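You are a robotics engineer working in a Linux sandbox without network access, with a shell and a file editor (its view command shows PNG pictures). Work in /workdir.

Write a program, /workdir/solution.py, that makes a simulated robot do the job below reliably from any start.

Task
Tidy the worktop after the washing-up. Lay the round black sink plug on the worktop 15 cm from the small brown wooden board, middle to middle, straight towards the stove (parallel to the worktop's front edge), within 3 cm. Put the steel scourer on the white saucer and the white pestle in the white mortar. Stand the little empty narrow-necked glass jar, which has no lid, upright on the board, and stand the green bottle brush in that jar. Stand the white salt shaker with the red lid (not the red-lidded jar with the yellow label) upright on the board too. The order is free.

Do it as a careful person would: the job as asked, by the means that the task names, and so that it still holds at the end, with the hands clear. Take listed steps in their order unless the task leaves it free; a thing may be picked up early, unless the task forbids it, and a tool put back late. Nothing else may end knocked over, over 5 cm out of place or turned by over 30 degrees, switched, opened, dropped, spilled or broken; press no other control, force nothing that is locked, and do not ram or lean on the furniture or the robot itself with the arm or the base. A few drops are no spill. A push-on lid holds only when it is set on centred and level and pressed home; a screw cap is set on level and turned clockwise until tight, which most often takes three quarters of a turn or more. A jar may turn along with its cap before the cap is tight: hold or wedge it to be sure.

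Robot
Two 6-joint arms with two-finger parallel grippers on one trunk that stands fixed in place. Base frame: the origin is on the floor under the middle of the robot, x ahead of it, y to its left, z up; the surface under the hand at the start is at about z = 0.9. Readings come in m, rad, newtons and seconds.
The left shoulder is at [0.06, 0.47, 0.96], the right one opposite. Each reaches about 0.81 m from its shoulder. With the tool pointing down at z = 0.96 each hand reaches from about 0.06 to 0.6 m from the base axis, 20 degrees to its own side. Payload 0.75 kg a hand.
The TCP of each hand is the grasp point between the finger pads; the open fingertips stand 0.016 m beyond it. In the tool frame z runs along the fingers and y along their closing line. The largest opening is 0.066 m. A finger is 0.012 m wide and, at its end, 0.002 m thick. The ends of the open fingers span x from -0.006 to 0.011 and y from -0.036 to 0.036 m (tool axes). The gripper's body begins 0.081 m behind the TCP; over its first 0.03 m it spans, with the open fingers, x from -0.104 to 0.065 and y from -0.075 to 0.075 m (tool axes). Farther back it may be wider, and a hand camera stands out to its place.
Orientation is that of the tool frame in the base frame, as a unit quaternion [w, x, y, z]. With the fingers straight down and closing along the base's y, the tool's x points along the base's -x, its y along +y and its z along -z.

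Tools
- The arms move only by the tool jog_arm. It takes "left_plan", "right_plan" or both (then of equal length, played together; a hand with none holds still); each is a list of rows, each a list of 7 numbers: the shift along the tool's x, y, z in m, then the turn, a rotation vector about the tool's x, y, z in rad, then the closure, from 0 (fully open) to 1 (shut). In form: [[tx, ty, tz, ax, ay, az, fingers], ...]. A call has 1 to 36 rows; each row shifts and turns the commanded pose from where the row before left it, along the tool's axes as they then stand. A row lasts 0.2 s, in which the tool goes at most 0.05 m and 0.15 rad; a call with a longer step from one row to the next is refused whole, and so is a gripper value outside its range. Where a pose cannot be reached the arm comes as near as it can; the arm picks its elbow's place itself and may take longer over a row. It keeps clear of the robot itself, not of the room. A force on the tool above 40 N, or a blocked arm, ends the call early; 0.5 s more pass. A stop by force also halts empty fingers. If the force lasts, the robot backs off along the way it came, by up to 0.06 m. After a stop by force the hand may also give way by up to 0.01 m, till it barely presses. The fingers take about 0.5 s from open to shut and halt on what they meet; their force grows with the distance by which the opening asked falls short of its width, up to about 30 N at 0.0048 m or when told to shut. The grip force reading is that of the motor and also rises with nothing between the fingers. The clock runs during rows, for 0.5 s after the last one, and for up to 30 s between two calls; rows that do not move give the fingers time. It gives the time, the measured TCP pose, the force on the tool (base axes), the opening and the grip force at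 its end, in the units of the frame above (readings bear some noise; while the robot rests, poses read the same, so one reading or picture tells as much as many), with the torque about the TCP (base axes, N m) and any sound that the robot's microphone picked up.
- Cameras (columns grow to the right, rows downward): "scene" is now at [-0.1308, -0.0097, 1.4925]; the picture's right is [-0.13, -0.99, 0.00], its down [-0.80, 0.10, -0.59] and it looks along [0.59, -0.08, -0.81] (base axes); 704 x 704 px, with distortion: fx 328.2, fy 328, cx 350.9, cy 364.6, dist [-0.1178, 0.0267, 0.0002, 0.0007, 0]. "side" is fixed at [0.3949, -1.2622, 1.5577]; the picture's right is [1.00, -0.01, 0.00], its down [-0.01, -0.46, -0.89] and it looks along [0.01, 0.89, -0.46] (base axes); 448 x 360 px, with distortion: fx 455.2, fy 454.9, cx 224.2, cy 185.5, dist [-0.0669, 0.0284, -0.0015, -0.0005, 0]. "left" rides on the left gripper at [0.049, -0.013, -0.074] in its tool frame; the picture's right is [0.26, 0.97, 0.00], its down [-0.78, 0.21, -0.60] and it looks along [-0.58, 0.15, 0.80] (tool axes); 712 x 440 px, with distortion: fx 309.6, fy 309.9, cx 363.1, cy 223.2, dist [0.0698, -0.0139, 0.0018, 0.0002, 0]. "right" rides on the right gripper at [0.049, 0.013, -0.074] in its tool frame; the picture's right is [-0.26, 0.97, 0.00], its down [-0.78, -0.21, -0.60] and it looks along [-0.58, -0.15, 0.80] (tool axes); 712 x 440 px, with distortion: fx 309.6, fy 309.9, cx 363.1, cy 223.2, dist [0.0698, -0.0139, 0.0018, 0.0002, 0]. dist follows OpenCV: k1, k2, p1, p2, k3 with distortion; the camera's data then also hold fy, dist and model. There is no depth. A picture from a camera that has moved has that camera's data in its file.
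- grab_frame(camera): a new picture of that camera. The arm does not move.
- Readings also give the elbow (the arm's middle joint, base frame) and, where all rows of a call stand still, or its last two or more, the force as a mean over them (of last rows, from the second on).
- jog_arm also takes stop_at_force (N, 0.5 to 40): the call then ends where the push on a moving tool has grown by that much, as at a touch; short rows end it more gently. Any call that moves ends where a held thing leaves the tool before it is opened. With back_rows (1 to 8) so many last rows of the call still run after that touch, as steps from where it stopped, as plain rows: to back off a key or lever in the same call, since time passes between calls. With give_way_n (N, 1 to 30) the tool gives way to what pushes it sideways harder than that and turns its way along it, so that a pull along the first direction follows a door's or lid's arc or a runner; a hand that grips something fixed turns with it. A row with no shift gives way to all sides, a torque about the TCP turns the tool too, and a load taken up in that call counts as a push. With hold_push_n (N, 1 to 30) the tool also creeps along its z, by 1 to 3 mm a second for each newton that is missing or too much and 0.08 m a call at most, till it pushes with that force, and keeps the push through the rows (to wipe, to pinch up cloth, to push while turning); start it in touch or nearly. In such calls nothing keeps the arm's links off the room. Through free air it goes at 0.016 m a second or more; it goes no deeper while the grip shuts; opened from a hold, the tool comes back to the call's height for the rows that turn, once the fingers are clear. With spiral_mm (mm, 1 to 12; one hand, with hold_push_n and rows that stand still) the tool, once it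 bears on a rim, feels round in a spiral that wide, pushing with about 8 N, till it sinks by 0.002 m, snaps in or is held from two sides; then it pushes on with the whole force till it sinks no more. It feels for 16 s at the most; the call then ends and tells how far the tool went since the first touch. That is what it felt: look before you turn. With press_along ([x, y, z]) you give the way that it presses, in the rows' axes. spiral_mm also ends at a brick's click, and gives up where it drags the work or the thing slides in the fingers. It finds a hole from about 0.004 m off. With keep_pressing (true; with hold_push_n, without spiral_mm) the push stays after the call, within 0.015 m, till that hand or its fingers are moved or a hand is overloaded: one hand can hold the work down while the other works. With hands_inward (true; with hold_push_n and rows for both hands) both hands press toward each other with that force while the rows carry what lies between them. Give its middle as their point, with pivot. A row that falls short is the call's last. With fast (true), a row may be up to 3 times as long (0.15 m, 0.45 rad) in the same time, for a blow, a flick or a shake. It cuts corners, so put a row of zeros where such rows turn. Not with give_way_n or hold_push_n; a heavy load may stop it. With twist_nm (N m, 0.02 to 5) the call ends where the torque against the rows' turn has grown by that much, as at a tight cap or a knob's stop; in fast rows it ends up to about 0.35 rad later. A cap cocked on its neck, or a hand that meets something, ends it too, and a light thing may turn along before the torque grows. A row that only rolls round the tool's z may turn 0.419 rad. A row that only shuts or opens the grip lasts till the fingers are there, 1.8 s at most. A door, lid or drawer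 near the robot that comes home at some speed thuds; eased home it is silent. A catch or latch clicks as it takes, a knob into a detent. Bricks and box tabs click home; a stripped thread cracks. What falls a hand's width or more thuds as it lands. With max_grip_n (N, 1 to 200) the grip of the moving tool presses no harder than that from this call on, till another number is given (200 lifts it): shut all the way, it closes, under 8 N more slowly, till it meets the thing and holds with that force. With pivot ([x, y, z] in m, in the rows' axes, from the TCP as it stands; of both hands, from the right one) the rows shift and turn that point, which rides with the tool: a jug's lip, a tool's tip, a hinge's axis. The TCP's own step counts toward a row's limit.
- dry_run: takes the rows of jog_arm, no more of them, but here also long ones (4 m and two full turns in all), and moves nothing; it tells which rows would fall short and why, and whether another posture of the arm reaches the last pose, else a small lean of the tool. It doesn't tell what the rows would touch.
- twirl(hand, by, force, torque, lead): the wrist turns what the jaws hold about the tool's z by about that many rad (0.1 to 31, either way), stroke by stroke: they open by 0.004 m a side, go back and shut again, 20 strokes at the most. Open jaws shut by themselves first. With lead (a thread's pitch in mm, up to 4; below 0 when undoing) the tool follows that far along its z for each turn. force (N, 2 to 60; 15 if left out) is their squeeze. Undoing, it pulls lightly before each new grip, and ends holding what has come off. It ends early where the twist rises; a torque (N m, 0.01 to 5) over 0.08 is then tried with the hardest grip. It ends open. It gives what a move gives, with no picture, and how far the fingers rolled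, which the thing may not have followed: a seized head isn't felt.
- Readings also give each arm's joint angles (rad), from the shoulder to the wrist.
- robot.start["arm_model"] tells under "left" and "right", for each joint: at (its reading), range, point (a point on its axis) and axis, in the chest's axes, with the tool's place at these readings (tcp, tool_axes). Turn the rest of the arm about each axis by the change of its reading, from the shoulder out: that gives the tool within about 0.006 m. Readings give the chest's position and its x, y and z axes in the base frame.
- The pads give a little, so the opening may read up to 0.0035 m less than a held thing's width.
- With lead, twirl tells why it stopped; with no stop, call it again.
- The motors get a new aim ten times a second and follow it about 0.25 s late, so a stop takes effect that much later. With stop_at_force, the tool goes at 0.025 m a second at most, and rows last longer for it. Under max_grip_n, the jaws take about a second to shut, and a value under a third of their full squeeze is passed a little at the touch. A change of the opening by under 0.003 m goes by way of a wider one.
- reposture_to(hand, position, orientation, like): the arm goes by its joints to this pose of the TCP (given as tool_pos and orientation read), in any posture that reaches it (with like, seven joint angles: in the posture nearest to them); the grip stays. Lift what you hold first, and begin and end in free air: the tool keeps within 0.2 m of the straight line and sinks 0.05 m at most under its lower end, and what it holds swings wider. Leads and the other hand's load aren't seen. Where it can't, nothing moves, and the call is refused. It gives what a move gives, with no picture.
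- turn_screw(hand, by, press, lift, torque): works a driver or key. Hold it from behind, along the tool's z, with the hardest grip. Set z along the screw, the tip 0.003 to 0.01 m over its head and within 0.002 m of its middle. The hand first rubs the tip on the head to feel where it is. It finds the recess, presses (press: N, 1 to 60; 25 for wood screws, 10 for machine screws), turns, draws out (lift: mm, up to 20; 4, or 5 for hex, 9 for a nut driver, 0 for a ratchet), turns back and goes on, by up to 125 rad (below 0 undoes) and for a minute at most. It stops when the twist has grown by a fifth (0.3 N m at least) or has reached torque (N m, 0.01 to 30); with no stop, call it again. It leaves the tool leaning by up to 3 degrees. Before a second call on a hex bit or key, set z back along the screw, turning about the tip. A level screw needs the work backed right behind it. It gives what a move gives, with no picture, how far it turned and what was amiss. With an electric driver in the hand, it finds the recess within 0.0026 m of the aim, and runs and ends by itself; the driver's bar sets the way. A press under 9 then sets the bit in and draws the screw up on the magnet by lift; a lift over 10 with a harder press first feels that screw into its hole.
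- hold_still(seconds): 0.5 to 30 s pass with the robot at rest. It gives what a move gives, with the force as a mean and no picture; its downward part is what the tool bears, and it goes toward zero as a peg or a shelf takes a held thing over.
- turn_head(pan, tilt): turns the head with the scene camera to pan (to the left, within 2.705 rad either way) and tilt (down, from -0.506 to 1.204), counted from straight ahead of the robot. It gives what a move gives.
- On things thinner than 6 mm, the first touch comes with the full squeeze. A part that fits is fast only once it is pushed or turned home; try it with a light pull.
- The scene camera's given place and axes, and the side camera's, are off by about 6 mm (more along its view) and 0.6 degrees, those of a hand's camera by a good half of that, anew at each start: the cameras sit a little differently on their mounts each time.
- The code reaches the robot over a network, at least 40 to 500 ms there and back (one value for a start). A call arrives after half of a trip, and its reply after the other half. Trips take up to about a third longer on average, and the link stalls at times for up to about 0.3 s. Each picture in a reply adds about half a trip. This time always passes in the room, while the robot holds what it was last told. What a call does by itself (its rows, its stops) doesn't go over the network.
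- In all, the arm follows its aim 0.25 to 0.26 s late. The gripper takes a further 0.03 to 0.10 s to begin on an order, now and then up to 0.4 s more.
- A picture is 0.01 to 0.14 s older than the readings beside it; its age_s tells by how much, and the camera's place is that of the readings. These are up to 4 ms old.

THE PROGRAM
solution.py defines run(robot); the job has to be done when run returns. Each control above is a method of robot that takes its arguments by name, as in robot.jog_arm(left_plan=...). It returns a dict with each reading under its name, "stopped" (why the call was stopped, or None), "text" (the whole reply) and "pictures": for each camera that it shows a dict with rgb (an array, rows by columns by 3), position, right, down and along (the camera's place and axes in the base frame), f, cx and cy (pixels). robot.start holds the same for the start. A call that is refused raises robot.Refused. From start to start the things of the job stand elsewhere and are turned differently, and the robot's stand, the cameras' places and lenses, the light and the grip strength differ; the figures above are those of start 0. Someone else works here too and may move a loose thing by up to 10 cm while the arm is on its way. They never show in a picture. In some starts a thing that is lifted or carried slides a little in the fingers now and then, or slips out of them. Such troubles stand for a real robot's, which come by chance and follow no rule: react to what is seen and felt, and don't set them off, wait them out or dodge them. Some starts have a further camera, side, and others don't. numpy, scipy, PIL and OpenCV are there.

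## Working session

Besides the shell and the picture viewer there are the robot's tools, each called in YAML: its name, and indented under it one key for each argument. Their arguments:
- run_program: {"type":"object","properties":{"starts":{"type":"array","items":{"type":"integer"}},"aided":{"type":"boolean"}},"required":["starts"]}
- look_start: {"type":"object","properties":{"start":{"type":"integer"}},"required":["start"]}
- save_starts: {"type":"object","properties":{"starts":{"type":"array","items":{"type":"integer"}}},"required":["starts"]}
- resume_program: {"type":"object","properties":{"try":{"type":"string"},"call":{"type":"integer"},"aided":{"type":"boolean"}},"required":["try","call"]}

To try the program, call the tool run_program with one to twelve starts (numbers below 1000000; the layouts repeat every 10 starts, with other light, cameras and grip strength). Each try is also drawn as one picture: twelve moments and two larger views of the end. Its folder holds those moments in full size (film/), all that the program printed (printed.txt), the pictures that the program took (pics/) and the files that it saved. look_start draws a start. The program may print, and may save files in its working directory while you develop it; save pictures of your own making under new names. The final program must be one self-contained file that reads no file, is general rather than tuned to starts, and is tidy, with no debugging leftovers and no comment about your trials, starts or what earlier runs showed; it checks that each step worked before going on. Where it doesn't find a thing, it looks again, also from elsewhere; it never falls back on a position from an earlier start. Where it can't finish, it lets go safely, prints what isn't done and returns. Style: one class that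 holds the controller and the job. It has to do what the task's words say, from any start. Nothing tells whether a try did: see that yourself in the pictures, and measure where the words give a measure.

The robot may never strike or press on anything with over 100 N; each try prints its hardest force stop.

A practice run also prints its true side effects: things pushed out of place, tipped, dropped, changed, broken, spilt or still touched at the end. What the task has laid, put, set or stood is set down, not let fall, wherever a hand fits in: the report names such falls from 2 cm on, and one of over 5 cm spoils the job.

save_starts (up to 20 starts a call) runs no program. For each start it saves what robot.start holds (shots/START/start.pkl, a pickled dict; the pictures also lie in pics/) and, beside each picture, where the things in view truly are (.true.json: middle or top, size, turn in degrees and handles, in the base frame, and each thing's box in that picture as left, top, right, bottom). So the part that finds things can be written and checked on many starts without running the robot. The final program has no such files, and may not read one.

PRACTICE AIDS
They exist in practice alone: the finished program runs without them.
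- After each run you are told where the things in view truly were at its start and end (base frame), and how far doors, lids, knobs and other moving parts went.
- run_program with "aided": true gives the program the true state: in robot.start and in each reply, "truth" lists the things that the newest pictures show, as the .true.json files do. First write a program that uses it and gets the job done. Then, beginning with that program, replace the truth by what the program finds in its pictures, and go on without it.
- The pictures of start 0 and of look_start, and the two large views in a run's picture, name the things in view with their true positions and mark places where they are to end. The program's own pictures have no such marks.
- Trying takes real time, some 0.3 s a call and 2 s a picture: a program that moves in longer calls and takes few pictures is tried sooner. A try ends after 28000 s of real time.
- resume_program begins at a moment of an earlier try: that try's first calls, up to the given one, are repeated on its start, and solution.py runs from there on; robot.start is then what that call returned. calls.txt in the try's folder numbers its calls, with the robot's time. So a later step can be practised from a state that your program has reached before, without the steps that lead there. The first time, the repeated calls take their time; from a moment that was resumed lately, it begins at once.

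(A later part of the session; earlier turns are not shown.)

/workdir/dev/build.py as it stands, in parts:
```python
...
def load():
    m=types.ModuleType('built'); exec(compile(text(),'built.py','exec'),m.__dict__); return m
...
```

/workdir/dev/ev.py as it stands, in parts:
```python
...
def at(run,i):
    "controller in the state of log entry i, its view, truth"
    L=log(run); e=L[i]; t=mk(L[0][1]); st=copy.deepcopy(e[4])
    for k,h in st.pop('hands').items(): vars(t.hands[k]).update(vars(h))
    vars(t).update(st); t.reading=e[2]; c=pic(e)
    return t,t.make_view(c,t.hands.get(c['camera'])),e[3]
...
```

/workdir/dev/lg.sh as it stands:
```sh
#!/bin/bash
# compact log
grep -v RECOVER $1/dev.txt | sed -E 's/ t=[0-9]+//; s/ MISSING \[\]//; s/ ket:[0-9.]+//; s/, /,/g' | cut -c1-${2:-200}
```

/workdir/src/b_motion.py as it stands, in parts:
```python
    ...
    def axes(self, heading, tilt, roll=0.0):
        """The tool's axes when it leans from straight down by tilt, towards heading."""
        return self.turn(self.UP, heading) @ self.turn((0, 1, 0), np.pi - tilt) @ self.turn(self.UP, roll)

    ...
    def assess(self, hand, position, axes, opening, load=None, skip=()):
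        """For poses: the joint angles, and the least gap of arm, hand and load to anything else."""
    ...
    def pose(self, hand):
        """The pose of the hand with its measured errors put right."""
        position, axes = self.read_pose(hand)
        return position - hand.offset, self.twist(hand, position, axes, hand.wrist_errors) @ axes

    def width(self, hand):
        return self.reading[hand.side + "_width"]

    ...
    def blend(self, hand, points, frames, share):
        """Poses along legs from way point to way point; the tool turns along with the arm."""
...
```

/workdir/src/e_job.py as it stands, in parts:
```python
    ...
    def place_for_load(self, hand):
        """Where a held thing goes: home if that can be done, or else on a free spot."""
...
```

run_program:
  starts: [8,9,12,14,15,26]
  aided: true

```text
start 8: the program ran to its end; ended at 377 s after 282 calls; force stops 0; side effects: none; picture: runs/011_start8/film.png
truly, at the start (base frame, m): sink plug middle [0.329, 0.078, 0.912], turned 178.0 degrees; worktop beside the sink top [0.39, 0.03, 0.9], turned -90.0 degrees; steel scourer middle [0.512, 0.144, 0.915], turned -97.0 degrees; saucer middle [0.359, 0.291, 0.91], turned -23.0 degrees; pestle middle [0.432, 0.024, 0.962], turned 174.0 degrees; mortar middle [0.648, 0.34, 0.933], turned -100.0 degrees; bottle brush jar middle [0.534, -0.042, 0.946], turned 135.0 degrees; small wooden board middle [0.406, -0.098, 0.906], turned -90.0 degrees; bottle brush middle [0.339, -0.34, 0.907], turned 0.0 degrees; soap bottle top [0.534, -0.042, 0.905], turned 135.0 degrees; salt shaker middle [0.652, 0.122, 0.956], turned 43.0 degrees; kettle lid middle [0.475, -0.439, 1.143], turned to -0.0 degrees (shut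 0.0, open 82.0); salt shaker lid middle [0.652, 0.122, 1.004], turned 43.0 degrees; electric kettle middle [0.457, -0.462, 1.036], turned -128.0 degrees
truly, at the end (base frame, m): sink plug middle [0.41, -0.247, 0.912], turned 151.0 degrees; worktop beside the sink top [0.39, 0.03, 0.9], turned -90.0 degrees; steel scourer middle [0.336, 0.302, 0.92], turned -92.0 degrees; saucer middle [0.354, 0.295, 0.91], turned -20.0 degrees; pestle middle [0.662, 0.338, 0.954], turned -130.0 degrees; mortar middle [0.648, 0.34, 0.933], turned -101.0 degrees; bottle brush jar middle [0.358, -0.1, 0.958], turned 121.0 degrees; small wooden board middle [0.402, -0.099, 0.906], turned -88.0 degrees; bottle brush middle [0.355, -0.105, 1.012], turned 130.0 degrees; soap bottle top [0.358, -0.1, 0.917], turned 121.0 degrees; salt shaker middle [0.438, -0.123, 0.968], turned 18.0 degrees; kettle lid middle [0.475, -0.439, 1.143], turned to -0.0 degrees (shut 0.0, open 82.0); electric kettle middle [0.457, -0.462, 1.036], turned -128.0 degrees; kettle switch middle [0.408, -0.524, 0.938], turned to -0.0 degrees (shut 0.0, open 14.0); big saucepan lid middle [0.398, -0.624, 0.926], turned 91.0 degrees; kettle base middle [0.478, -0.435, 0.911], turned -128.0 degrees
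truly, parts that move: kettle lid turns from 0 (shut) to 82 (open) degrees: -0 at the start, -0 to -0 on the way, -0 at the end; kettle switch turns from 0 (shut) to 14 (open) degrees: -0 at the start, -0 to -0 on the way, -0 at the end
The worktop is tidy.

start 9: the program ran to its end; ended at 419 s after 301 calls; force stops 0; side effects: none; picture: runs/011_start9/film.png
truly, at the start (base frame, m): sink plug middle [0.339, 0.092, 0.912], turned 74.0 degrees; worktop beside the sink top [0.39, 0.03, 0.9], turned -90.0 degrees; steel scourer middle [0.456, 0.125, 0.915], turned -86.0 degrees; saucer middle [0.342, 0.283, 0.91], turned 84.0 degrees; pestle middle [0.549, 0.14, 0.962], turned 64.0 degrees; mortar middle [0.525, 0.388, 0.933], turned 173.0 degrees; bottle brush jar middle [0.554, -0.126, 0.946], turned 179.0 degrees; small wooden board middle [0.354, -0.05, 0.906], turned -90.0 degrees; bottle brush middle [0.339, -0.34, 0.907], turned 0.0 degrees; soap bottle top [0.554, -0.126, 0.905], turned 179.0 degrees; salt shaker middle [0.659, 0.108, 0.956], turned 157.0 degrees; salt shaker lid middle [0.659, 0.108, 1.004], turned 157.0 degrees; kettle lid middle [0.475, -0.439, 1.143], turned to -0.0 degrees (shut 0.0, open 82.0); electric kettle middle [0.457, -0.462, 1.036], turned -128.0 degrees
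truly, at the end (base frame, m): sink plug middle [0.36, -0.197, 0.912], turned 53.0 degrees; worktop beside the sink top [0.39, 0.03, 0.9], turned -90.0 degrees; steel scourer middle [0.327, 0.287, 0.92], turned -80.0 degrees; saucer middle [0.34, 0.283, 0.91], turned 82.0 degrees; pestle middle [0.512, 0.394, 0.954], turned 112.0 degrees; mortar middle [0.525, 0.388, 0.933], turned 173.0 degrees; bottle brush jar middle [0.315, -0.044, 0.958], turned -157.0 degrees; small wooden board middle [0.354, -0.049, 0.906], turned -90.0 degrees; bottle brush middle [0.319, -0.048, 1.012], turned 137.0 degrees; soap bottle top [0.315, -0.044, 0.917], turned -157.0 degrees; salt shaker middle [0.402, -0.046, 0.968], turned 131.0 degrees; kettle lid middle [0.475, -0.439, 1.143], turned to -0.0 degrees (shut 0.0, open 82.0); electric kettle middle [0.457, -0.462, 1.036], turned -128.0 degrees; kettle switch middle [0.408, -0.524, 0.938], turned to -0.0 degrees (shut 0.0, open 14.0); big saucepan lid middle [0.398, -0.624, 0.926], turned 91.0 degrees; kettle base middle [0.478, -0.435, 0.911], turned -128.0 degrees
truly, parts that move: kettle lid turns from 0 (shut) to 82 (open) degrees: -0 at the start, -0 to -0 on the way, -0 at the end; kettle switch turns from 0 (shut) to 14 (open) degrees: -0 at the start, -0 to -0 on the way, -0 at the end; toaster cancel button slides from 0 (shut) to 4 (open) mm: -0 at the start, -0 to -0 on the way, -0 at the end
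The worktop is tidy.

start 12: the program ran to its end; ended at 380 s after 295 calls; force stops 0; side effects: none; picture: runs/011_start12/film.png
truly, at the start (base frame, m): sink plug middle [0.269, 0.161, 0.912], turned 92.0 degrees; worktop beside the sink top [0.39, 0.03, 0.9], turned -90.0 degrees; steel scourer middle [0.442, 0.136, 0.915], turned 43.0 degrees; saucer middle [0.358, 0.355, 0.91], turned 169.0 degrees; pestle middle [0.521, 0.162, 0.962], turned 147.0 degrees; mortar middle [0.563, 0.303, 0.933], turned -83.0 degrees; bottle brush jar middle [0.515, 0.027, 0.946], turned 152.0 degrees; small wooden board middle [0.337, -0.038, 0.906], turned -90.0 degrees; bottle brush middle [0.339, -0.34, 0.907], turned 0.0 degrees; soap bottle top [0.515, 0.027, 0.905], turned 152.0 degrees; salt shaker middle [0.63, 0.014, 0.956], turned -105.0 degrees; salt shaker lid middle [0.63, 0.014, 1.004], turned -105.0 degrees; kettle lid middle [0.475, -0.439, 1.143], turned to -0.0 degrees (shut 0.0, open 82.0); electric kettle middle [0.457, -0.462, 1.036], turned -128.0 degrees
truly, at the end (base frame, m): sink plug middle [0.335, -0.19, 0.912], turned 64.0 degrees; worktop beside the sink top [0.39, 0.03, 0.9], turned -90.0 degrees; steel scourer middle [0.338, 0.338, 0.92], turned 39.0 degrees; saucer middle [0.355, 0.35, 0.91], turned 165.0 degrees; pestle middle [0.553, 0.296, 0.974], turned 162.0 degrees; mortar middle [0.563, 0.303, 0.933], turned -83.0 degrees; bottle brush jar middle [0.296, -0.055, 0.958], turned 165.0 degrees; small wooden board middle [0.337, -0.038, 0.906], turned -90.0 degrees; bottle brush middle [0.295, -0.061, 1.012], turned 136.0 degrees; soap bottle top [0.296, -0.055, 0.917], turned 165.0 degrees; salt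 shaker middle [0.458, 0.13, 0.956], turned -119.0 degrees; kettle lid middle [0.475, -0.439, 1.143], turned to -0.0 degrees (shut 0.0, open 82.0); electric kettle middle [0.457, -0.462, 1.036], turned -128.0 degrees; kettle switch middle [0.408, -0.524, 0.938], turned to -0.0 degrees (shut 0.0, open 14.0); big saucepan lid middle [0.398, -0.624, 0.926], turned 91.0 degrees; kettle base middle [0.478, -0.435, 0.911], turned -128.0 degrees
truly, parts that move: kettle lid turns from 0 (shut) to 82 (open) degrees: -0 at the start, -0 to -0 on the way, -0 at the end; kettle switch turns from 0 (shut) to 14 (open) degrees: -0 at the start, -0 to -0 on the way, -0 at the end; toaster cancel button slides from 0 (shut) to 4 (open) mm: -0 at the start, -0 to -0 on the way, -0 at the end
Setback: there is no clear way for the right arm.
Setback: there is no clear way for the right arm.
Setback: there is no clear way for the right arm.
Setback: there is no clear way for the right arm.
Setback: there is no clear way for the right arm.
Not done: shaker.

start 14: the program ran to its end; ended at 362 s after 301 calls; force stops 0; side effects: none; picture: runs/011_start14/film.png
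truly, at the start (base frame, m): sink plug middle [0.38, -0.033, 0.912], turned 0.0 degrees; worktop beside the sink top [0.44, -0.12, 0.9], turned -90.0 degrees; steel scourer middle [0.478, 0.049, 0.915], turned -89.0 degrees; saucer middle [0.378, 0.175, 0.91], turned -86.0 degrees; pestle middle [0.467, -0.076, 0.962], turned -168.0 degrees; mortar middle [0.665, 0.226, 0.933], turned -38.0 degrees; bottle brush jar middle [0.598, -0.124, 0.946], turned -78.0 degrees; small wooden board middle [0.413, -0.184, 0.906], turned -90.0 degrees; bottle brush middle [0.389, -0.49, 0.907], turned 0.0 degrees; soap bottle top [0.598, -0.124, 0.905], turned -78.0 degrees; salt shaker middle [0.681, -0.103, 0.956], turned -120.0 degrees; salt shaker lid middle [0.681, -0.103, 1.004], turned -120.0 degrees; pint glass middle [0.555, 0.525, 0.804], turned -90.0 degrees
truly, at the end (base frame, m): sink plug middle [0.419, -0.329, 0.912], turned -32.0 degrees; worktop beside the sink top [0.44, -0.12, 0.9], turned -90.0 degrees; steel scourer middle [0.361, 0.187, 0.92], turned -89.0 degrees; saucer middle [0.373, 0.178, 0.91], turned -86.0 degrees; pestle middle [0.681, 0.226, 0.974], turned -136.0 degrees; mortar middle [0.665, 0.226, 0.933], turned -38.0 degrees; bottle brush jar middle [0.364, -0.163, 0.958], turned -65.0 degrees; small wooden board middle [0.413, -0.184, 0.906], turned -90.0 degrees; bottle brush middle [0.36, -0.16, 1.012], turned 127.0 degrees; soap bottle top [0.364, -0.163, 0.917], turned -65.0 degrees; salt shaker middle [0.446, -0.205, 0.968], turned -82.0 degrees; kettle lid middle [0.525, -0.589, 1.143], turned to -0.0 degrees (shut 0.0, open 82.0); electric kettle middle [0.507, -0.612, 1.036], turned -128.0 degrees; salt shaker lid middle [0.446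, -0.205, 1.016], turned -82.0 degrees; kettle switch middle [0.458, -0.674, 0.938], turned to -0.0 degrees (shut 0.0, open 14.0); kettle base middle [0.528, -0.585, 0.911], turned -128.0 degrees
truly, parts that move: kettle lid turns from 0 (shut) to 82 (open) degrees: -0 at the start, -0 to -0 on the way, -0 at the end; kettle switch turns from 0 (shut) to 14 (open) degrees: -0 at the start, -0 to -0 on the way, -0 at the end
The worktop is tidy.

start 15: the program ran to its end; ended at 425 s after 320 calls; force stops 0; side effects: none; picture: runs/011_start15/film.png
truly, at the start (base frame, m): sink plug middle [0.358, 0.172, 0.912], turned -125.0 degrees; worktop beside the sink top [0.44, 0.13, 0.9], turned -90.0 degrees; steel scourer middle [0.472, 0.19, 0.915], turned -79.0 degrees; saucer middle [0.392, 0.378, 0.91], turned -148.0 degrees; pestle middle [0.569, 0.135, 0.962], turned 132.0 degrees; mortar middle [0.669, 0.415, 0.933], turned 172.0 degrees; bottle brush jar middle [0.596, 0.251, 0.946], turned -91.0 degrees; small wooden board middle [0.422, 0.051, 0.906], turned -90.0 degrees; bottle brush middle [0.389, -0.24, 0.907], turned 0.0 degrees; soap bottle top [0.596, 0.251, 0.905], turned -91.0 degrees; salt shaker middle [0.691, 0.139, 0.956], turned -23.0 degrees; kettle lid middle [0.525, -0.339, 1.143], turned to -0.0 degrees (shut 0.0, open 82.0); big saucepan lid middle [0.448, -0.524, 0.926], turned 91.0 degrees; kettle switch middle [0.458, -0.424, 0.938], turned to -0.0 degrees (shut 0.0, open 14.0); electric kettle middle [0.507, -0.362, 1.036], turned -128.0 degrees; kettle base middle [0.528, -0.335, 0.911], turned -128.0 degrees
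truly, at the end (base frame, m): sink plug middle [0.424, -0.102, 0.912], turned -136.0 degrees; worktop beside the sink top [0.44, 0.13, 0.9], turned -90.0 degrees; steel scourer middle [0.379, 0.385, 0.92], turned -59.0 degrees; saucer middle [0.389, 0.382, 0.91], turned -148.0 degrees; pestle middle [0.671, 0.413, 0.974], turned -41.0 degrees; mortar middle [0.669, 0.415, 0.933], turned 172.0 degrees; bottle brush jar middle [0.378, 0.062, 0.958], turned -122.0 degrees; small wooden board middle [0.422, 0.051, 0.906], turned -90.0 degrees; bottle brush middle [0.38, 0.063, 1.012], turned 138.0 degrees; soap bottle top [0.378, 0.062, 0.917], turned -122.0 degrees; salt shaker middle [0.455, 0.052, 0.968], turned -41.0 degrees; kettle lid middle [0.525, -0.339, 1.143], turned to -0.0 degrees (shut 0.0, open 82.0); big saucepan lid middle [0.448, -0.524, 0.926], turned 91.0 degrees; kettle switch middle [0.458, -0.424, 0.938], turned to -0.0 degrees (shut 0.0, open 14.0); electric kettle middle [0.507, -0.362, 1.036], turned -128.0 degrees; kettle base middle [0.528, -0.335, 0.911], turned -128.0 degrees
truly, parts that move: kettle lid turns from 0 (shut) to 82 (open) degrees: -0 at the start, -0 to -0 on the way, -0 at the end; kettle switch turns from 0 (shut) to 14 (open) degrees: -0 at the start, -0 to -0 on the way, -0 at the end
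Setback: the left arm was stopped: stopped in row 12 (left hand): the held thing left the tool; the commanded pose is now the measured one.
The worktop is tidy.

start 26: the program ran to its end; ended at 379 s after 293 calls; force stops 0; side effects: none; picture: runs/011_start26/film.png
truly, at the start (base frame, m): sink plug middle [0.371, 0.159, 0.912], turned 116.0 degrees; worktop beside the sink top [0.39, 0.03, 0.9], turned -90.0 degrees; steel scourer middle [0.4, 0.072, 0.915], turned 157.0 degrees; saucer middle [0.386, 0.341, 0.91], turned 174.0 degrees; pestle middle [0.505, 0.073, 0.962], turned -68.0 degrees; mortar middle [0.602, 0.281, 0.933], turned -33.0 degrees; bottle brush jar middle [0.568, -0.116, 0.946], turned 41.0 degrees; small wooden board middle [0.408, -0.079, 0.906], turned -90.0 degrees; bottle brush middle [0.339, -0.34, 0.907], turned 0.0 degrees; soap bottle top [0.568, -0.116, 0.905], turned 41.0 degrees; salt shaker middle [0.645, 0.093, 0.956], turned 9.0 degrees; kettle lid middle [0.475, -0.439, 1.143], turned to -0.0 degrees (shut 0.0, open 82.0); salt shaker lid middle [0.645, 0.093, 1.004], turned 9.0 degrees; electric kettle middle [0.457, -0.462, 1.036], turned -128.0 degrees
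truly, at the end (base frame, m): sink plug middle [0.396, -0.218, 0.912], turned 87.0 degrees; worktop beside the sink top [0.39, 0.03, 0.9], turned -90.0 degrees; steel scourer middle [0.382, 0.341, 0.92], turned 179.0 degrees; saucer middle [0.385, 0.341, 0.91], turned 174.0 degrees; pestle middle [0.617, 0.28, 0.974], turned -44.0 degrees; mortar middle [0.602, 0.281, 0.933], turned -33.0 degrees; bottle brush jar middle [0.363, -0.07, 0.958], turned 48.0 degrees; small wooden board middle [0.408, -0.079, 0.906], turned -90.0 degrees; bottle brush middle [0.357, -0.072, 1.012], turned 130.0 degrees; soap bottle top [0.363, -0.07, 0.917], turned 48.0 degrees; salt shaker middle [0.448, -0.063, 0.968], turned -12.0 degrees; kettle lid middle [0.475, -0.439, 1.143], turned to -0.0 degrees (shut 0.0, open 82.0); electric kettle middle [0.457, -0.462, 1.036], turned -128.0 degrees; kettle switch middle [0.408, -0.524, 0.938], turned to -0.0 degrees (shut 0.0, open 14.0); big saucepan lid middle [0.398, -0.624, 0.926], turned 91.0 degrees; kettle base middle [0.478, -0.435, 0.911], turned -128.0 degrees
truly, parts that move: kettle lid turns from 0 (shut) to 82 (open) degrees: -0 at the start, -0 to -0 on the way, -0 at the end; kettle switch turns from 0 (shut) to 14 (open) degrees: -0 at the start, -0 to -0 on the way, -0 at the end; browning dial turns from 0 (shut) to 270 (open) degrees: 0 at the start, 0 to 0 on the way, 0 at the end
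The worktop is tidy.
```

```bash
cd /workdir; python3 dev/sm.py runs/011_start*; dev/lg.sh runs/011_start12 220 | tail -60
```

```text
runs/011_start12
  20 scourer l t0.50 c0.2 |.90[-2,-8,0] |.84[-1,-6,0] |.61[3,-13,1] <-6,-1,21 #12> n6,18 w60/13 PUT c0.0 n10,23 z25/12[11,-8,5] z20/7
  63 plug r t0.50 c0.2 |.66[-6,-10,-1] |.67[-7,-8,1] |.57[-8,-8,3] <-2,1,14 #20> w11/1 PUT c0.1 n12,20 z12/0[-4,-6,4] z12/0
  102 pestle l t0.80 c0.0 |.56[-10,-10,1] |.50[2,-14,0] |.44[-4,-10,6] <-3,0,-17 #28> w15/0 PUT c0.1 n14,11 z75/3[-4,-8,5] z74/0
  146 shaker r t1.10 c1.4 |.45[-10,-7,0] |.50[-10,-9,1] |.38[-10,-11,3] <-1,-1,-7 #36> w44/1 PUT c0.2
      162 t=209 SETBACK there is no clear way for the right arm PUT c0.2
      163 t=209 SETBACK there is no clear way for the right arm PUT c0.2
      164 t=209 SETBACK there is no clear way for the right arm PUT c0.2
      165 t=209 SETBACK there is no clear way for the right arm PUT c0.2
      166 t=209 SETBACK there is no clear way for the right arm PUT(relay) c0.5 n8,7 z56/0[-14,-7,5] z56/0
  186 jar r t0.70 c0.1 |.54[-7,-9,0] |.44[-8,-9,2] |.35[-8,-7,2] <-1,0,-4 #48> w40/1 PUT c0.0 n14,15 z58/0[-10,-7,3] z58/0
  224 brush r t1.85 c1.7 |.59[-2,-25,-3] |.53[-2,-18,-3] |.54[-3,-18,-3] <1,-5,24 #56> n3,27 w8/88 PUT c0.5 s s s s s n12,14 z112/4[-1,-8,-1] z112/4
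runs/011_start14
  20 scourer l t0.30 c0.0 |.88[3,0,0] |.83[4,1,0] |.69[8,-3,0] <-6,-2,18 #12> n6,11 w58/10 PUT c0.0 n15,20 z19/10[10,-4,1] z20/10
  70 plug r t0.60 c0.3 |.73[2,1,-1] |.69[2,-1,1] |.62[1,-3,3] <1,-2,13 #20> w11/2 PUT c0.0 n13,21 z12/1[-2,-3,1] z12/0
  108 pestle l t0.90 c0.1 |.72[0,2,0] |.60[3,-1,2] |.65[-1,3,4] <2,-2,-10 #28> w16/1 PUT c0.0 n14,14 z75/2[-2,8,1] z74/0
  152 jar r t0.70 c0.1 |.38[7,-1,0] |.39[6,-2,2] |.38[5,-3,2] <2,0,-5 #36> w40/2 PUT c0.0 n13,13 z58/0[6,-2,2] z58/0
  191 shaker r t1.00 c0.3 |.47[10,-1,0] |.49[10,-1,1] |.33[10,1,2] <-1,2,-4 #44> w41/1 PUT c0.6 n11,11 z68/0[11,6,10] z68/0
  227 brush r t1.85 c1.4 |.37[0,17,-3] |.35[0,19,-3] |.30[1,15,-3] <-4,-1,25 #52> n5,24 w8/89 PUT c0.5 s s s s s n13,17 z112/1[4,-3,-2] z112/1
runs/011_start15
  20 scourer l t0.30 c0.0 |.88[3,-4,0] |.88[3,-3,0] |.76[6,-3,0] <-2,0,14 #12> n10,16 w59/9 PUT c0.0 n13,20 z20/10[10,-3,0] z20/10
  72 plug l t0.60 c0.3 |.88[2,-1,0] |.88[2,0,1] |.77[1,1,1] <1,1,14 #20> w11/1 PUT c0.1 n10,12 z12/0[-1,2,0] z12/0
  110 pestle l t0.80 c0.0 |.87[7,0,1] |.80[11,-1,1] |.75[8,1,3] <1,1,-9 #28> w17/1 PUT c0.1
      128 t=175 STOP jog_arm stopped in row 12 (left hand): the held thing left the tool; the commanded pose is now the measured one
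      128 t=175 SETBACK the left arm was stopped: stopped in row 12 (left hand): the held thing left the tool; the commanded pose is now the measured one
  130 pestle l t1.10 c0.4 |.84[12,1,-5] |.80[11,2,-3] |.77[11,1,-3] <0,-1,7 #33> w18/93 PUT c0.2 n9,8 z75/3[14,3,2] z74/0
  166 shaker l t0.90 c0.8 |.64[10,0,1] |.64[12,0,0] |.50[12,0,0] <0,-1,-4 #41> w43/1 PUT c0.0 n17,9 z68/0[12,0,-2] z68/0
  209 jar l t0.70 c0.1 |.51[11,1,0] |.53[16,1,0] |.50[9,2,1] <6,-2,-10 #49> w40/0 PUT c0.1 n11,13 z58/1[7,1,-1] z58/0
  248 brush r t1.85 c1.8 |.39[0,5,-3] |.46[-1,-2,-3] |.41[-1,-2,-3] <0,-1,25 #57> n5,26 w8/88 PUT c0.5 s s s s s n12,10 z112/1[4,-1,-2] z112/1
runs/011_start26
  20 scourer l t0.30 c0.0 |.92[2,-8,0] |.93[2,-7,0] |.77[4,-7,0] <-1,3,17 #12> n7,15 w54/9 PUT c0.0 n12,19 z21/15[5,-2,2] z20/10
  69 plug r t0.70 c0.7 |.79[2,-1,-1] |.70[2,-3,-1] |.47[2,-3,0] <0,0,15 #20> w10/2 PUT c0.1 n12,15 z12/0[3,-6,2] z12/0
  108 pestle l t0.80 c0.0 |.87[-6,-5,1] |.73[-7,-4,2] |.59[-7,-4,3] <-1,-1,-5 #28> w15/2 PUT c0.1 n11,13 z74/1[-6,-1,3] z74/0
  144 shaker l t0.90 c0.1 |.56[2,-3,1] |.64[4,-4,0] |.47[4,-4,2] <-6,0,-9 #36> w42/1 PUT c0.0 n18,7 z69/2[2,-5,2] z68/0
  192 jar r t0.70 c0.4 |.49[3,-5,1] |.49[2,-5,2] |.46[1,-6,0] <3,1,-4 #44> w41/1 PUT c0.0 n11,11 z58/0[3,-8,-1] z58/0
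  230 brush r t1.85 c1.7 |.38[-4,-7,-3] |.42[-3,-4,-3] |.41[-2,-8,-3] <-3,-3,24 #52> n3,22 w8/88 PUT c0.5 s s s s n11,10 z112/1[4,-7,0] z112/4
runs/011_start8
  20 scourer l t0.30 c0.0 |.85[4,-10,0] |.80[3,-13,0] |.57[8,-12,0] <-6,1,19 #12> n7,15 w60/9 PUT c0.0 n13,26 z19/8[11,-14,4] z20/10
  68 plug r t0.30 c0.0 |.88[-4,-5,1] |.84[-3,-5,2] |.71[-3,-5,2] <0,-1,16 #20> w11/1 PUT c0.0 n14,21 z12/0[-4,-3,-1] z12/0
  109 pestle l t0.80 c0.0 |.66[3,-8,1] |.61[-2,-3,4] |.64[-4,-1,5] <0,0,-6 #28> w15/1 PUT c0.1 n11,14 z74/1[0,3,5] z54/58
  144 shaker l t1.00 c0.2 |.57[8,-1,1] |.59[8,-2,1] |.39[9,-2,2] <0,2,-4 #36> w42/1 PUT c0.0 n11,10 z68/0[6,-2,3] z68/0
  182 jar l t0.90 c0.2 |.40[6,-7,0] |.36[11,-12,1] |.43[7,-7,1] <3,0,-8 #44> w40/1 PUT c0.0 n11,11 z58/0[2,-8,1] z58/0
  221 brush r t1.85 c1.2 |.36[-12,2,-3] |.44[-10,3,-3] |.40[-9,2,-3] <-1,-3,24 #52> n5,24 w8/88 PUT c0.5 s s s s n11,12 z112/2[0,-9,1] z112/5
runs/011_start9
  20 scourer l t0.30 c0.0 |.89[2,-3,0] |.86[4,-2,0] |.68[8,-8,0] <-8,-1,15 #12> n8,19 w57/9 PUT c0.0 n14,25 z20/9[12,-10,0] z20/2
  71 plug r t0.40 c0.1 |.77[-1,-3,-1] |.71[-1,-4,0] |.64[-1,-5,1] <2,1,13 #20> w11/1 PUT c0.0 n13,23 z12/0[-2,-4,3] z12/0
  112 pestle l t0.80 c0.0 |.84[-3,-1,1] |.73[-2,0,1] |.62[-1,0,2] <-1,0,-3 #28> w15/2 PUT c0.1 n14,13 z75/2[-1,3,0] z54/57
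  150 shaker l t0.90 c0.1 |.64[-4,0,0] |.71[-5,0,0] |.39[-2,0,2] <-3,2,-4 #36> w41/1 PUT c0.0 n17,10 z68/1[0,-4,3] z68/0
  197 jar r t0.70 c0.1 |.48[1,1,1] |.49[0,0,2] |.47[-1,-1,2] <2,0,-6 #44> w40/0 PUT c0.0 n9,15 z59/5[1,1,6] z58/0
  235 brush r t1.85 c1.7 |.51[-5,4,-3] |.54[-4,-5,-3] |.45[-5,2,-3] <7,-2,20 #52> n5,26 w8/88 PUT c0.5 s s s s n12,12 z112/2[5,-1,-2] z112/6
107 #27  examine pestle 0.50 err [2,-14,0] in tool [-7.9,5.9,54.9]
111 #28  examine pestle 0.44 err [-4,-10,6] in tool [-3.2,-0.3,-17.4]
119 #29   picked width 0.015 truth [0.522,0.163,0.992] 0 err [-5,-11,5]
119 PUT pestle True cost 0.1 [550.8,289.6,912.0]
139    steps [2.4,3.2,2.7,2.9,3.1,2.6,3.5,2.5,3.3,3.1,3.4,0.1,0.0,-0.1,-0.1] F [-6,-6,-6,-6,-5,-6,-6,-6,-6,-6,-6,-6,-8,-11,-11,0]
140 #31   touch width 0.015 truth [0.55,0.297,0.975] 3 err [-4,-8,5]
144 #32   placed width 0.0589 truth [0.553,0.296,0.974] 0 err 
146 #33 stock 1 boa:1.04[-9,-10] spi:0.33 sau:0.63[-11,-24] mor:0.54[-12,-13] bru:0.98[1,-7] sha:0.57[-10,-8] jar:0.41[-8,-9] sco*:0.44[-8,-15] plu*:0.94[-3,-7] pes*:0.52[-19,-12]
146 PICK shaker right tilt 1.10 cost 1.4 [619.6,6.3,900.0]
149 #34  examine shaker 0.45 err [-10,-7,0] in tool [-1.6,-0.7,99.7]
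152 #35  examine shaker 0.50 err [-10,-9,1] in tool [0.4,-0.1,44.0]
154 #36  examine shaker 0.38 err [-10,-11,3] in tool [-0.8,-1.0,-6.8]
162 #37   picked width 0.0435 truth [0.631,0.013,0.982] 1 err [-10,-10,1]
162 PUT shaker True cost 0.2 [371.5,-63.7,912.0]
162 SETBACK there is no clear way for the right arm
163 #38 stock 1 boa:1.05[-8,-10] spi:0.33 sau:0.62[-11,-24] mor:0.56[-12,-13] bru:1.08[1,-7] jar:0.53[-7,-9] sco*:0.44[-8,-15] plu*:0.93[-3,-8] pes*:0.53[-2,-6] MISSING ['shaker']
163 PUT shaker True cost 0.2 [371.6,-47.5,912.0]
163 SETBACK there is no clear way for the right arm
164 #39 stock 1 boa:1.05[-8,-10] spi:0.33 sau:0.61[-11,-24] mor:0.55[-12,-13] bru:1.08[1,-8] jar:0.50[-7,-9] sco*:0.45[-8,-14] plu*:0.93[-3,-7] pes*:0.57[-20,-12] MISSING ['shaker']
164 PUT shaker True cost 0.2 [371.5,-47.6,912.0]
164 SETBACK there is no clear way for the right arm
165 #40 stock 1 boa:1.05[-8,-10] spi:0.33 sau:0.62[-11,-24] mor:0.56[-12,-13] bru:1.08[1,-7] jar:0.54[-7,-9] sco*:0.45[-8,-14] plu*:0.93[-3,-7] pes*:0.54[-20,-13] MISSING ['shaker']
165 PUT shaker True cost 0.2 [371.5,-47.6,912.0]
165 SETBACK there is no clear way for the right arm
166 #41 stock 1 boa:1.05[-8,-10] spi:0.33 sau:0.61[-10,-23] mor:0.56[-12,-13] bru:1.08[1,-8] jar:0.54[-7,-9] sco*:0.45[-8,-15] plu*:0.94[-3,-7] pes*:0.53[-2,-6] MISSING ['shaker']
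166 PUT shaker True cost 0.2 [371.5,-47.6,912.0]
166 SETBACK there is no clear way for the right arm
167 #42 stock 1 boa:1.04[-8,-10] spi:0.33 sau:0.63[-11,-24] mor:0.56[-12,-13] bru:1.08[1,-7] jar:0.50[-7,-9] sco*:0.45[-8,-14] plu*:0.92[-3,-7] pes*:0.54[-2,-6] MISSING ['shaker']
167 PUT shaker False cost 0.5 [444.7,120.0,900.0]
179    steps [3.0,3.6,3.3,2.4,2.4,0.1,0.2,0.2,0.1] F [-4,-4,-5,-4,-4,-5,-5,-7,-6,-2]
180 #43   touch width 0.0432 truth [0.458,0.13,0.956] 0 err [-14,-7,5]
184 #44   placed width 0.0659 truth [0.458,0.13,0.956] 0 err 
186 #45 stock 1 boa:1.04[-9,-10] spi:0.68 sau:0.61[-11,-24] mor:0.55[-12,-13] bru:0.98[1,-6] jar:0.46[-8,-9] sco*:0.45[-8,-15] plu*:0.94[-3,-7] pes*:0.54[-2,-6] sha:0.54[-8,-10]
186 PICK jar right tilt 0.70 cost 0.1 [507.4,18.0,900.0]
189 #46  examine jar 0.54 err [-7,-9,0] in tool [-5.1,2.1,98.0]
191 #47  examine jar 0.44 err [-8,-9,2] in tool [-0.4,-0.7,45.8]
193 #48  examine jar 0.35 err [-8,-7,2] in tool [-1.4,-0.0,-4.5]
198 #49   picked width 0.0403 truth [0.515,0.028,0.967] 1 err [-9,-8,2]
198 PUT jar True cost 0.0 [285.5,-64.0,912.0]
217    steps [0.3,1.4,0.9,1.3,1.8,3.3,4.1,2.0,3.1,3.1,2.1,0.3,0.5,-0.1,-0.1] F [-3,-5,-5,-6,-6,-6,-6,-6,-7,-6,-7,-7,-10,-12,-15,-1]
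218 #51   touch width 0.0403 truth [0.296,-0.055,0.958] 0 err [-10,-7,3]
222 #52   placed width 0.0659 truth [0.295,-0.055,0.958] 0 err 
224 #53 stock 1 boa:1.03[-8,-10] spi:0.68 sau:0.60[-12,-16] mor:0.54[-13,-13] bru:0.98[1,-6] sco*:0.44[-9,-14] plu*:0.92[-3,-7] pes*:0.56[-18,-12] sha:0.54[-8,-10] jar*:0.70[-2,-9]
224 PICK brush right tilt 1.85 cost 1.7 [336.9,-251.5,904.5]
227 #54  examine brush 0.59 err [-2,-25,-3] in tool [-15.3,-4.1,120.6]
230 #55  examine brush 0.53 err [-2,-18,-3] in tool [5.8,-2.1,58.6]
233 #56  examine brush 0.54 err [-3,-18,-3] in tool [0.7,-4.8,23.5]
237    steps [2.5,0.3,0.6,-0.2] F [-7,-9,-17,-27,-12]
242 #57   picked width 0.0077 truth [0.339,-0.34,0.933] 88 err [-5,-17,4]
242 PUT brush True cost 0.5 [292.9,-64.0,917.0]
252 #60  sight tip-mouth [23.2,5.2,22.6] axis [-0.017 -0.054  0.998] mid-jar [21.6,0.1,209.5] true [17.0,0.0,207.0] 4
257 #62  sight tip-mouth [-4.5,0.5,20.9] axis [-0.006 -0.057  0.998] mid-jar [-5.1,-4.9,207.8] true [-7.0,-5.0,204.0] 4
262 #64  sight tip-mouth [0.4,-0.6,22.3] axis [ 0.001 -0.052  0.999] mid-jar [0.5,-5.6,209.2] true [-2.0,-6.0,206.0] 3
264 #66  sight tip-mouth [1.3,-1.4,22.0] axis [-0.011 -0.039  0.999] mid-jar [0.2,-5.1,208.9] true [-2.0,-6.0,207.0] 3
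269 #68  sight tip-mouth [-0.5,2.0,6.6] axis [-0.004 -0.059  0.998] mid-jar [-0.8,-3.6,193.4] true [-3.0,-4.0,192.0] 4
285    steps [2.8,3.1,3.1,3.1,2.8,3.8,1.8,3.0,2.6,0.1,0.4,0.3,-0.3] F [-7,-8,-8,-7,-8,-8,-7,-7,-7,-8,-9,-11,-14,0]
286 #69   touch width 0.0077 truth [0.295,-0.06,1.012] 4 err [-1,-8,-1]
290 #70   placed width 0.0486 truth [0.295,-0.061,1.012] 4 err 
295 #71 stock 1 boa:1.03[-9,-9] spi:0.68 sau:0.62[-11,-24] mor:0.56[-12,-13] sco*:0.44[-8,-15] plu*:0.93[-3,-7] pes*:0.56[-2,-6] sha:0.54[-8,-10] jar*:0.66[-3,-9] bru*:0.54[-2,-3]
295 END cpu 56
```

View /workdir/runs/011_start12/film.png

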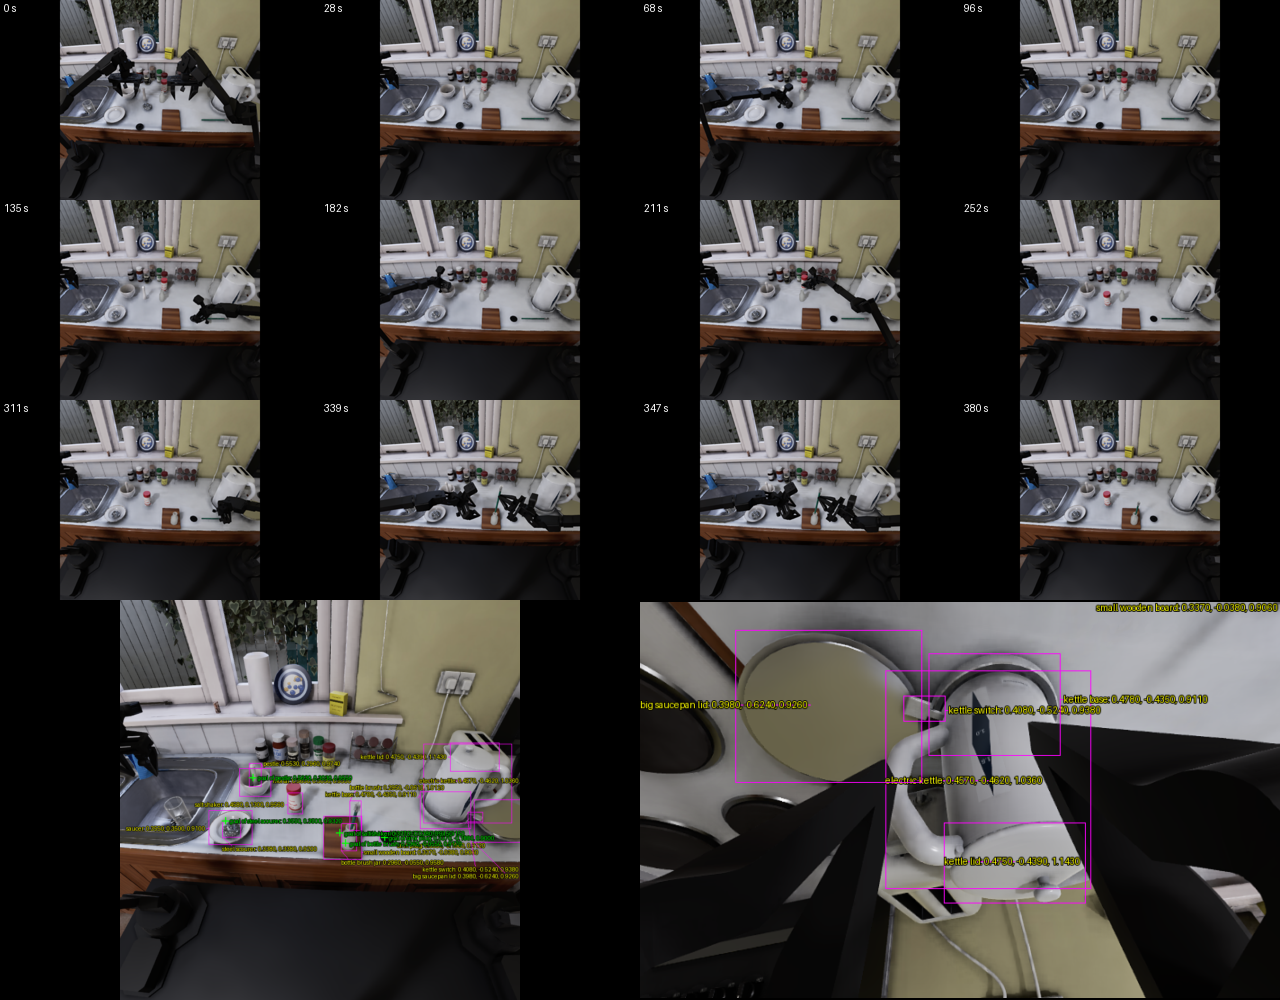

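```bash
cd /workdir; cat dev/ev.py; cat dev/plantest.py; cat dev/ed.py; cat dev/build.py
```

```text
import sys,time,glob,copy; sys.path.insert(0,'/workdir/dev')
from geo import *; from data import shot; from truth import *; import build; from sheet import sheet
B=build.load()
def mk(d): return B.Tidier(Record(start=d))
_L={}
def log(run):
    if run not in _L: _L.clear(); _L[run]=pickle.load(open(f'/workdir/runs/{run}/log.pkl','rb'))
    return _L[run]
def pic(e): c=dict(e[1]); c['rgb']=cv2.imdecode(c['png'],1); return c
def at(run,i):
    "controller in the state of log entry i, its view, truth"
    L=log(run); e=L[i]; t=mk(L[0][1]); st=copy.deepcopy(e[4])
    for k,h in st.pop('hands').items(): vars(t.hands[k]).update(vars(h))
    vars(t).update(st); t.reading=e[2]; c=pic(e)
    return t,t.make_view(c,t.hands.get(c['camera'])),e[3]
def err(n,thing,T):
    t=T[NAMES[n]]; return np.round((thing.foot+thing.axis*t['size'][2]/2-t['centre'])*1000).astype(int).tolist()
def outline(t,v,name,thing,im,col=(0,255,0),k=1,off=(0,0)):
    foot=np.float32(thing.foot)[None]
    if name=='board':
        ax=np.float32(thing.long_side)[None]; fr=np.float32(np.stack([ax,np.cross(UP,ax),0*ax+UP],1)); P,S,W=t.board_outline(np.einsum("nij,nj->ni", fr, v.position - foot))
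    else:
        fr,d,h=t.own_axes(v,foot,np.float32(thing.axis)[None]); P,S,W=t.round_outline(name,d,h)
    P=(foot[:,None]+P@fr)[0]; u,w=t.project(v,P)
    for a,b,c in zip(u,w,W[0]):
        if c>0.25 and abs(a)<5000 and abs(b)<5000: cv2.circle(im,(int(((a-off[0]+.5)*k-.5)*16),int(((b-off[1]+.5)*k-.5)*16)),14,col,-1,cv2.LINE_AA,4)
def show(t,v,things={},k=None,box=None,mask=False):
    if box is None: box=(170,230,610,470) if v.rgb.shape[0]==704 else (0,0,712,440)
    k=k or 712/(box[2]-box[0]); im=v.rgb.copy()
    if mask: im[v.free==0]//=2
    im=cv2.resize(im[box[1]:box[3],box[0]:box[2]],None,fx=k,fy=k,interpolation=cv2.INTER_CUBIC)
    for n,th in (things.items() if isinstance(things,dict) else things): outline(t,v,n,th,im,k=k,off=box[:2])
    return im
if __name__=='__main__':
    ims=[];lab=[]
    for a in sys.argv[3:]:
        run,idx=a.split(':')
        for i in map(int,idx.split(',')):
            t,v,T=at(run,i); L=log(run); ims.append(show(t,v,L[min(i+1,len(L)-1)][4]['things'] if sys.argv[2]=='o' else {})); lab.append(f'{run} {i} {L[i][0]}')
    sheet(ims,lab,'/workdir/tmp/s.png',int(sys.argv[1]))
# the planner on layouts in which one thing has been moved
from ev import *
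rng=np.random.default_rng(int(sys.argv[1])); bad=0
for k in range(int(sys.argv[2])):
    s=k%10; T={}
    for j in range(s,40,10): d,U=shot(j); T.update(U)
    t=mk(d); t.things,t.front=from_truth(T); what=''
    if len(t.missing()): print(s,'missing',t.missing()); continue
    for _ in range(200):
        n=rng.choice(list(NAMES)); a=rng.uniform(0,6.28); m=rng.uniform(.05,.1)*np.array([np.cos(a),np.sin(a),0]); th=t.things[n]; f=th.foot+m
        r=.085 if n=='board' else np.max(t.PROFILES[n],axis=0)[0]
        P=f+(np.linspace(0,.19,8)[:,None]*th.axis if n=='brush' else 0*m[None])+.005*UP
        if t.gap_to_things(P[None],r,[n])[0]>.005 and t.front+r<P[:,0].min() and P[:,0].max()<t.front+.47-r+.02 and f[1]<t.things['kettle'].foot[1]+.84-r: th.foot=f; what='%s %s'%(n,(m*1000).round()[:2]); break
    seq=[]
    for i in range(12):
        names=[n for n in t.ORDER if not t.is_home(n)]
        p=t.next_plan([n for n in names if n!='brush'])
        if p is None and 'brush' in names and t.is_home('jar'): p=t.plan_for('brush')
        if p is None: break
        t.things[p.name]=Record(foot=p.place.foot,axis=UP); seq.append('%s%s%s%.0f'%(p.name[:3],p.hand.side[0].upper(),'' if p.final else '>',p.cost))
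    if names or max(float(x.lstrip('abcdefghijklmnopqrstuvwxyzLR>')) for x in seq)>4: print(s,what,' '.join(seq),'LEFT' if names else '',names,flush=True)
def sub(p,a,b,n=1):
    p='/workdir/src/'+p; s=open(p).read(); assert s.count(a)>=1,('missing',a[:60]); assert n==0 or s.count(a)==n,('count',s.count(a),a[:60]); open(p,'w').write(s.replace(a,b))
def meth(p,name,new):
    "replace a method"
    import re
    p='/workdir/src/'+p; s=open(p).read()
    m=re.search(r'^(    @\w+\n)?    def %s\(.*?(?=^    def |^    @|^    # ----|^def |\Z)'%name,s,re.S|re.M); assert m,name
    tail=m.group(0)[len(m.group(0).rstrip('\n')):]
    open(p,'w').write(s[:m.start()]+(new.strip('\n')+tail if new else '')+s[m.end():])
import glob,sys,types
def text(): return ''.join(open(f).read() for f in sorted(glob.glob('/workdir/src/*.py')))
def load():
    m=types.ModuleType('built'); exec(compile(text(),'built.py','exec'),m.__dict__); return m
if __name__=='__main__': open(sys.argv[1],'w').write(text())
```

```bash
cd /workdir; cat > dev/t30.py <<'E'
from ev import *
t,v,T=at('011_start12',38)
h=t.hands['right']; pl=t.place_for_load(h)
pos=pl.foot-pl.axes@h.load.foot+pl.height*UP
p,R=t.pose(h)
ends=np.array([p,pos]); ax=np.array([R,pl.axes])
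a,g=t.assess(h,ends,ax,t.width(h),h.load); print(a.round(2),g, ends.round(3))
for rise in (0.0,0.05,0.1,0.15):
    pts=np.array([p,p+rise*UP,pos+rise*UP,pos]); fr=np.array([R,R,pl.axes,pl.axes])
    P,A=t.blend(h,pts,fr,np.linspace(0,1,7)); a,g=t.assess(h,P,A,t.width(h),h.load)
    print(rise); print(np.c_[a,g*100].round(2))
for n,th in t.things.items(): print(n,th.foot.round(3))
E
cd dev; python3 t30.py
```

```text
[[ 0.58  0.95  0.69  0.83  0.65 -0.97]
 [ 0.84  0.15  1.99 -1.33 -0.27  1.19]] [0.0271 0.03  ] [[ 0.622  0.005  0.975]
 [ 0.373 -0.045  0.99 ]]
0.0
[[   0.58    0.95    0.69    0.83    0.65   -0.97    2.71]
 [   0.58    0.95    0.69    0.83    0.65   -0.97    2.71]
 [   0.58    0.95    0.69    0.83    0.65   -0.97    2.71]
 [   0.58    0.95    0.69    0.83    0.65   -0.97    2.71]
 [   0.58    0.95    0.69    0.83    0.65   -0.97    2.71]
 [   0.58    0.95    0.69    0.83    0.65   -0.97    2.71]
 [   0.58    0.95    0.69    0.83    0.65   -0.97    2.71]
 [   0.58    0.95    0.69    0.83    0.65   -0.97    2.71]
 [   0.61    0.74    1.07    1.      0.52   -1.18    2.08]
 [   0.65    0.59    1.32    1.17    0.44   -1.35   -0.1 ]
 [   0.69    0.47    1.53    1.33    0.38   -1.51   -0.34]
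 [   0.73    0.36    1.71    1.5     0.33   -1.66 -100.  ]
 [   0.78    0.25    1.86   -1.48   -0.3     1.33 -100.  ]
 [   0.84    0.15    1.99   -1.33   -0.27    1.19    3.  ]
 [   0.84    0.15    1.99   -1.33   -0.27    1.19    3.  ]
 [   0.84    0.15    1.99   -1.33   -0.27    1.19    3.  ]
 [   0.84    0.15    1.99   -1.33   -0.27    1.19    3.  ]
 [   0.84    0.15    1.99   -1.33   -0.27    1.19    3.  ]
 [   0.84    0.15    1.99   -1.33   -0.27    1.19    3.  ]
 [   0.84    0.15    1.99   -1.33   -0.27    1.19    3.  ]
 [   0.84    0.15    1.99   -1.33   -0.27    1.19    3.  ]]
0.05
[[   0.58    0.95    0.69    0.83    0.65   -0.97    2.71]
 [   0.58    0.94    0.67    0.8     0.67   -0.94    2.98]
 [   0.58    0.94    0.65    0.78    0.69   -0.91    2.98]
 [   0.58    0.94    0.62    0.76    0.71   -0.88    2.98]
 [   0.58    0.94    0.59    0.73    0.73   -0.85    2.98]
 [   0.58    0.95    0.55    0.71    0.75   -0.82    2.98]
 [   0.58    0.95    0.51    0.69    0.78   -0.79 -100.  ]
 [   0.58    0.95    0.51    0.69    0.78   -0.79 -100.  ]
 [   0.61    0.7     0.97    0.83    0.6    -0.97    3.93]
 [   0.65    0.54    1.24    0.93    0.5    -1.08    0.96]
 [   0.69    0.41    1.45    1.03    0.43   -1.18    0.86]
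 [   0.73    0.29    1.63    1.11    0.37   -1.26    3.7 ]
 [   0.78    0.18    1.78    1.18    0.32   -1.31    7.49]
 [   0.84    0.07    1.91    1.23    0.28   -1.34    8.  ]
 [   0.84    0.07    1.91    1.23    0.28   -1.34    8.  ]
 [   0.84    0.09    1.93    1.32    0.27   -1.44    7.17]
 [   0.84    0.1     1.94    1.42    0.26   -1.54 -100.  ]
 [   0.84    0.11    1.96    1.52    0.26   -1.64 -100.  ]
 [   0.84    0.12    1.97   -1.52   -0.26    1.39 -100.  ]
 [   0.84    0.14    1.98   -1.42   -0.26    1.29 -100.  ]
 [   0.84    0.15    1.99   -1.33   -0.27    1.19    3.  ]]
0.1
[[   0.58    0.95    0.69    0.83    0.65   -0.97    2.71]
 [   0.58    0.94    0.65    0.78    0.69   -0.91    2.98]
 [   0.58    0.94    0.59    0.73    0.73   -0.85    2.98]
 [   0.58    0.95    0.51    0.69    0.78   -0.79 -100.  ]
 [   0.58    0.99    0.39    0.64    0.85   -0.71 -100.  ]
 [   0.58    1.06    0.2     0.58    0.95   -0.62 -100.  ]
 [   0.58    1.03    0.2     0.57    0.97   -0.61 -100.  ]
 [   0.58    1.03    0.2     0.57    0.97   -0.61 -100.  ]
 [   0.61    0.7     0.81    0.68    0.72   -0.79    6.35]
 [   0.65    0.52    1.12    0.75    0.6    -0.87    4.69]
 [   0.69    0.37    1.34    0.8     0.52   -0.92    4.82]
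 [   0.73    0.25    1.52    0.83    0.46   -0.94    6.61]
 [   0.78    0.13    1.67    0.83    0.41   -0.94    9.61]
 [   0.84    0.02    1.8     0.81    0.36   -0.9    13.  ]
 [   0.84    0.02    1.8     0.81    0.36   -0.9    13.  ]
 [   0.84    0.04    1.84    0.92    0.33   -1.02   11.33]
 [   0.84    0.05    1.88    1.06    0.3    -1.17    9.67]
 [   0.84    0.07    1.91    1.23    0.28   -1.34    8.  ]
 [   0.84    0.1     1.94    1.42    0.26   -1.54 -100.  ]
 [   0.84    0.12    1.97   -1.52   -0.26    1.39 -100.  ]
 [   0.84    0.15    1.99   -1.33   -0.27    1.19    3.  ]]
0.15
[[   0.58    0.95    0.69    0.83    0.65   -0.97    2.71]
 [   0.58    0.94    0.62    0.76    0.71   -0.88    2.98]
 [   0.58    0.95    0.51    0.69    0.78   -0.79 -100.  ]
 [   0.58    1.04    0.26    0.6     0.91   -0.66 -100.  ]
 [   0.58    1.03    0.2     0.57    0.97   -0.61 -100.  ]
 [   0.58    0.99    0.2     0.56    1.     -0.58 -100.  ]
 [   0.58    0.96    0.2     0.54    1.03   -0.56 -100.  ]
 [   0.58    0.96    0.2     0.54    1.03   -0.56 -100.  ]
 [   0.61    0.76    0.53    0.56    0.9    -0.61 -100.  ]
 [   0.65    0.52    0.94    0.62    0.74   -0.7     9.41]
 [   0.69    0.36    1.19    0.64    0.64   -0.73    9.59]
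 [   0.73    0.23    1.38    0.64    0.58   -0.73   10.84]
 [   0.78    0.11    1.54    0.62    0.53   -0.7    13.12]
 [   0.84   -0.01    1.67    0.58    0.49   -0.65   16.09]
 [   0.84   -0.01    1.67    0.58    0.49   -0.65   16.09]
 [   0.84    0.      1.74    0.68    0.43   -0.76   14.52]
 [   0.84    0.02    1.8     0.81    0.36   -0.9    13.  ]
 [   0.84    0.04    1.86    0.99    0.31   -1.09   10.5 ]
 [   0.84    0.07    1.91    1.23    0.28   -1.34    8.  ]
 [   0.84    0.11    1.96    1.52    0.26   -1.64 -100.  ]
 [   0.84    0.15    1.99   -1.33   -0.27    1.19    3.  ]]
board [ 0.328 -0.048  0.9  ]
kettle [ 0.473 -0.428  0.9  ]
spice jar [0.706 0.005 0.9  ]
saucer [0.344 0.326 0.9  ]
mortar [0.551 0.29  0.9  ]
brush [ 0.336 -0.252  0.904]
jar [0.507 0.018 0.9  ]
scourer [0.33  0.323 0.908]
plug [ 0.332 -0.197  0.9  ]
pestle [0.551 0.29  0.912]
```

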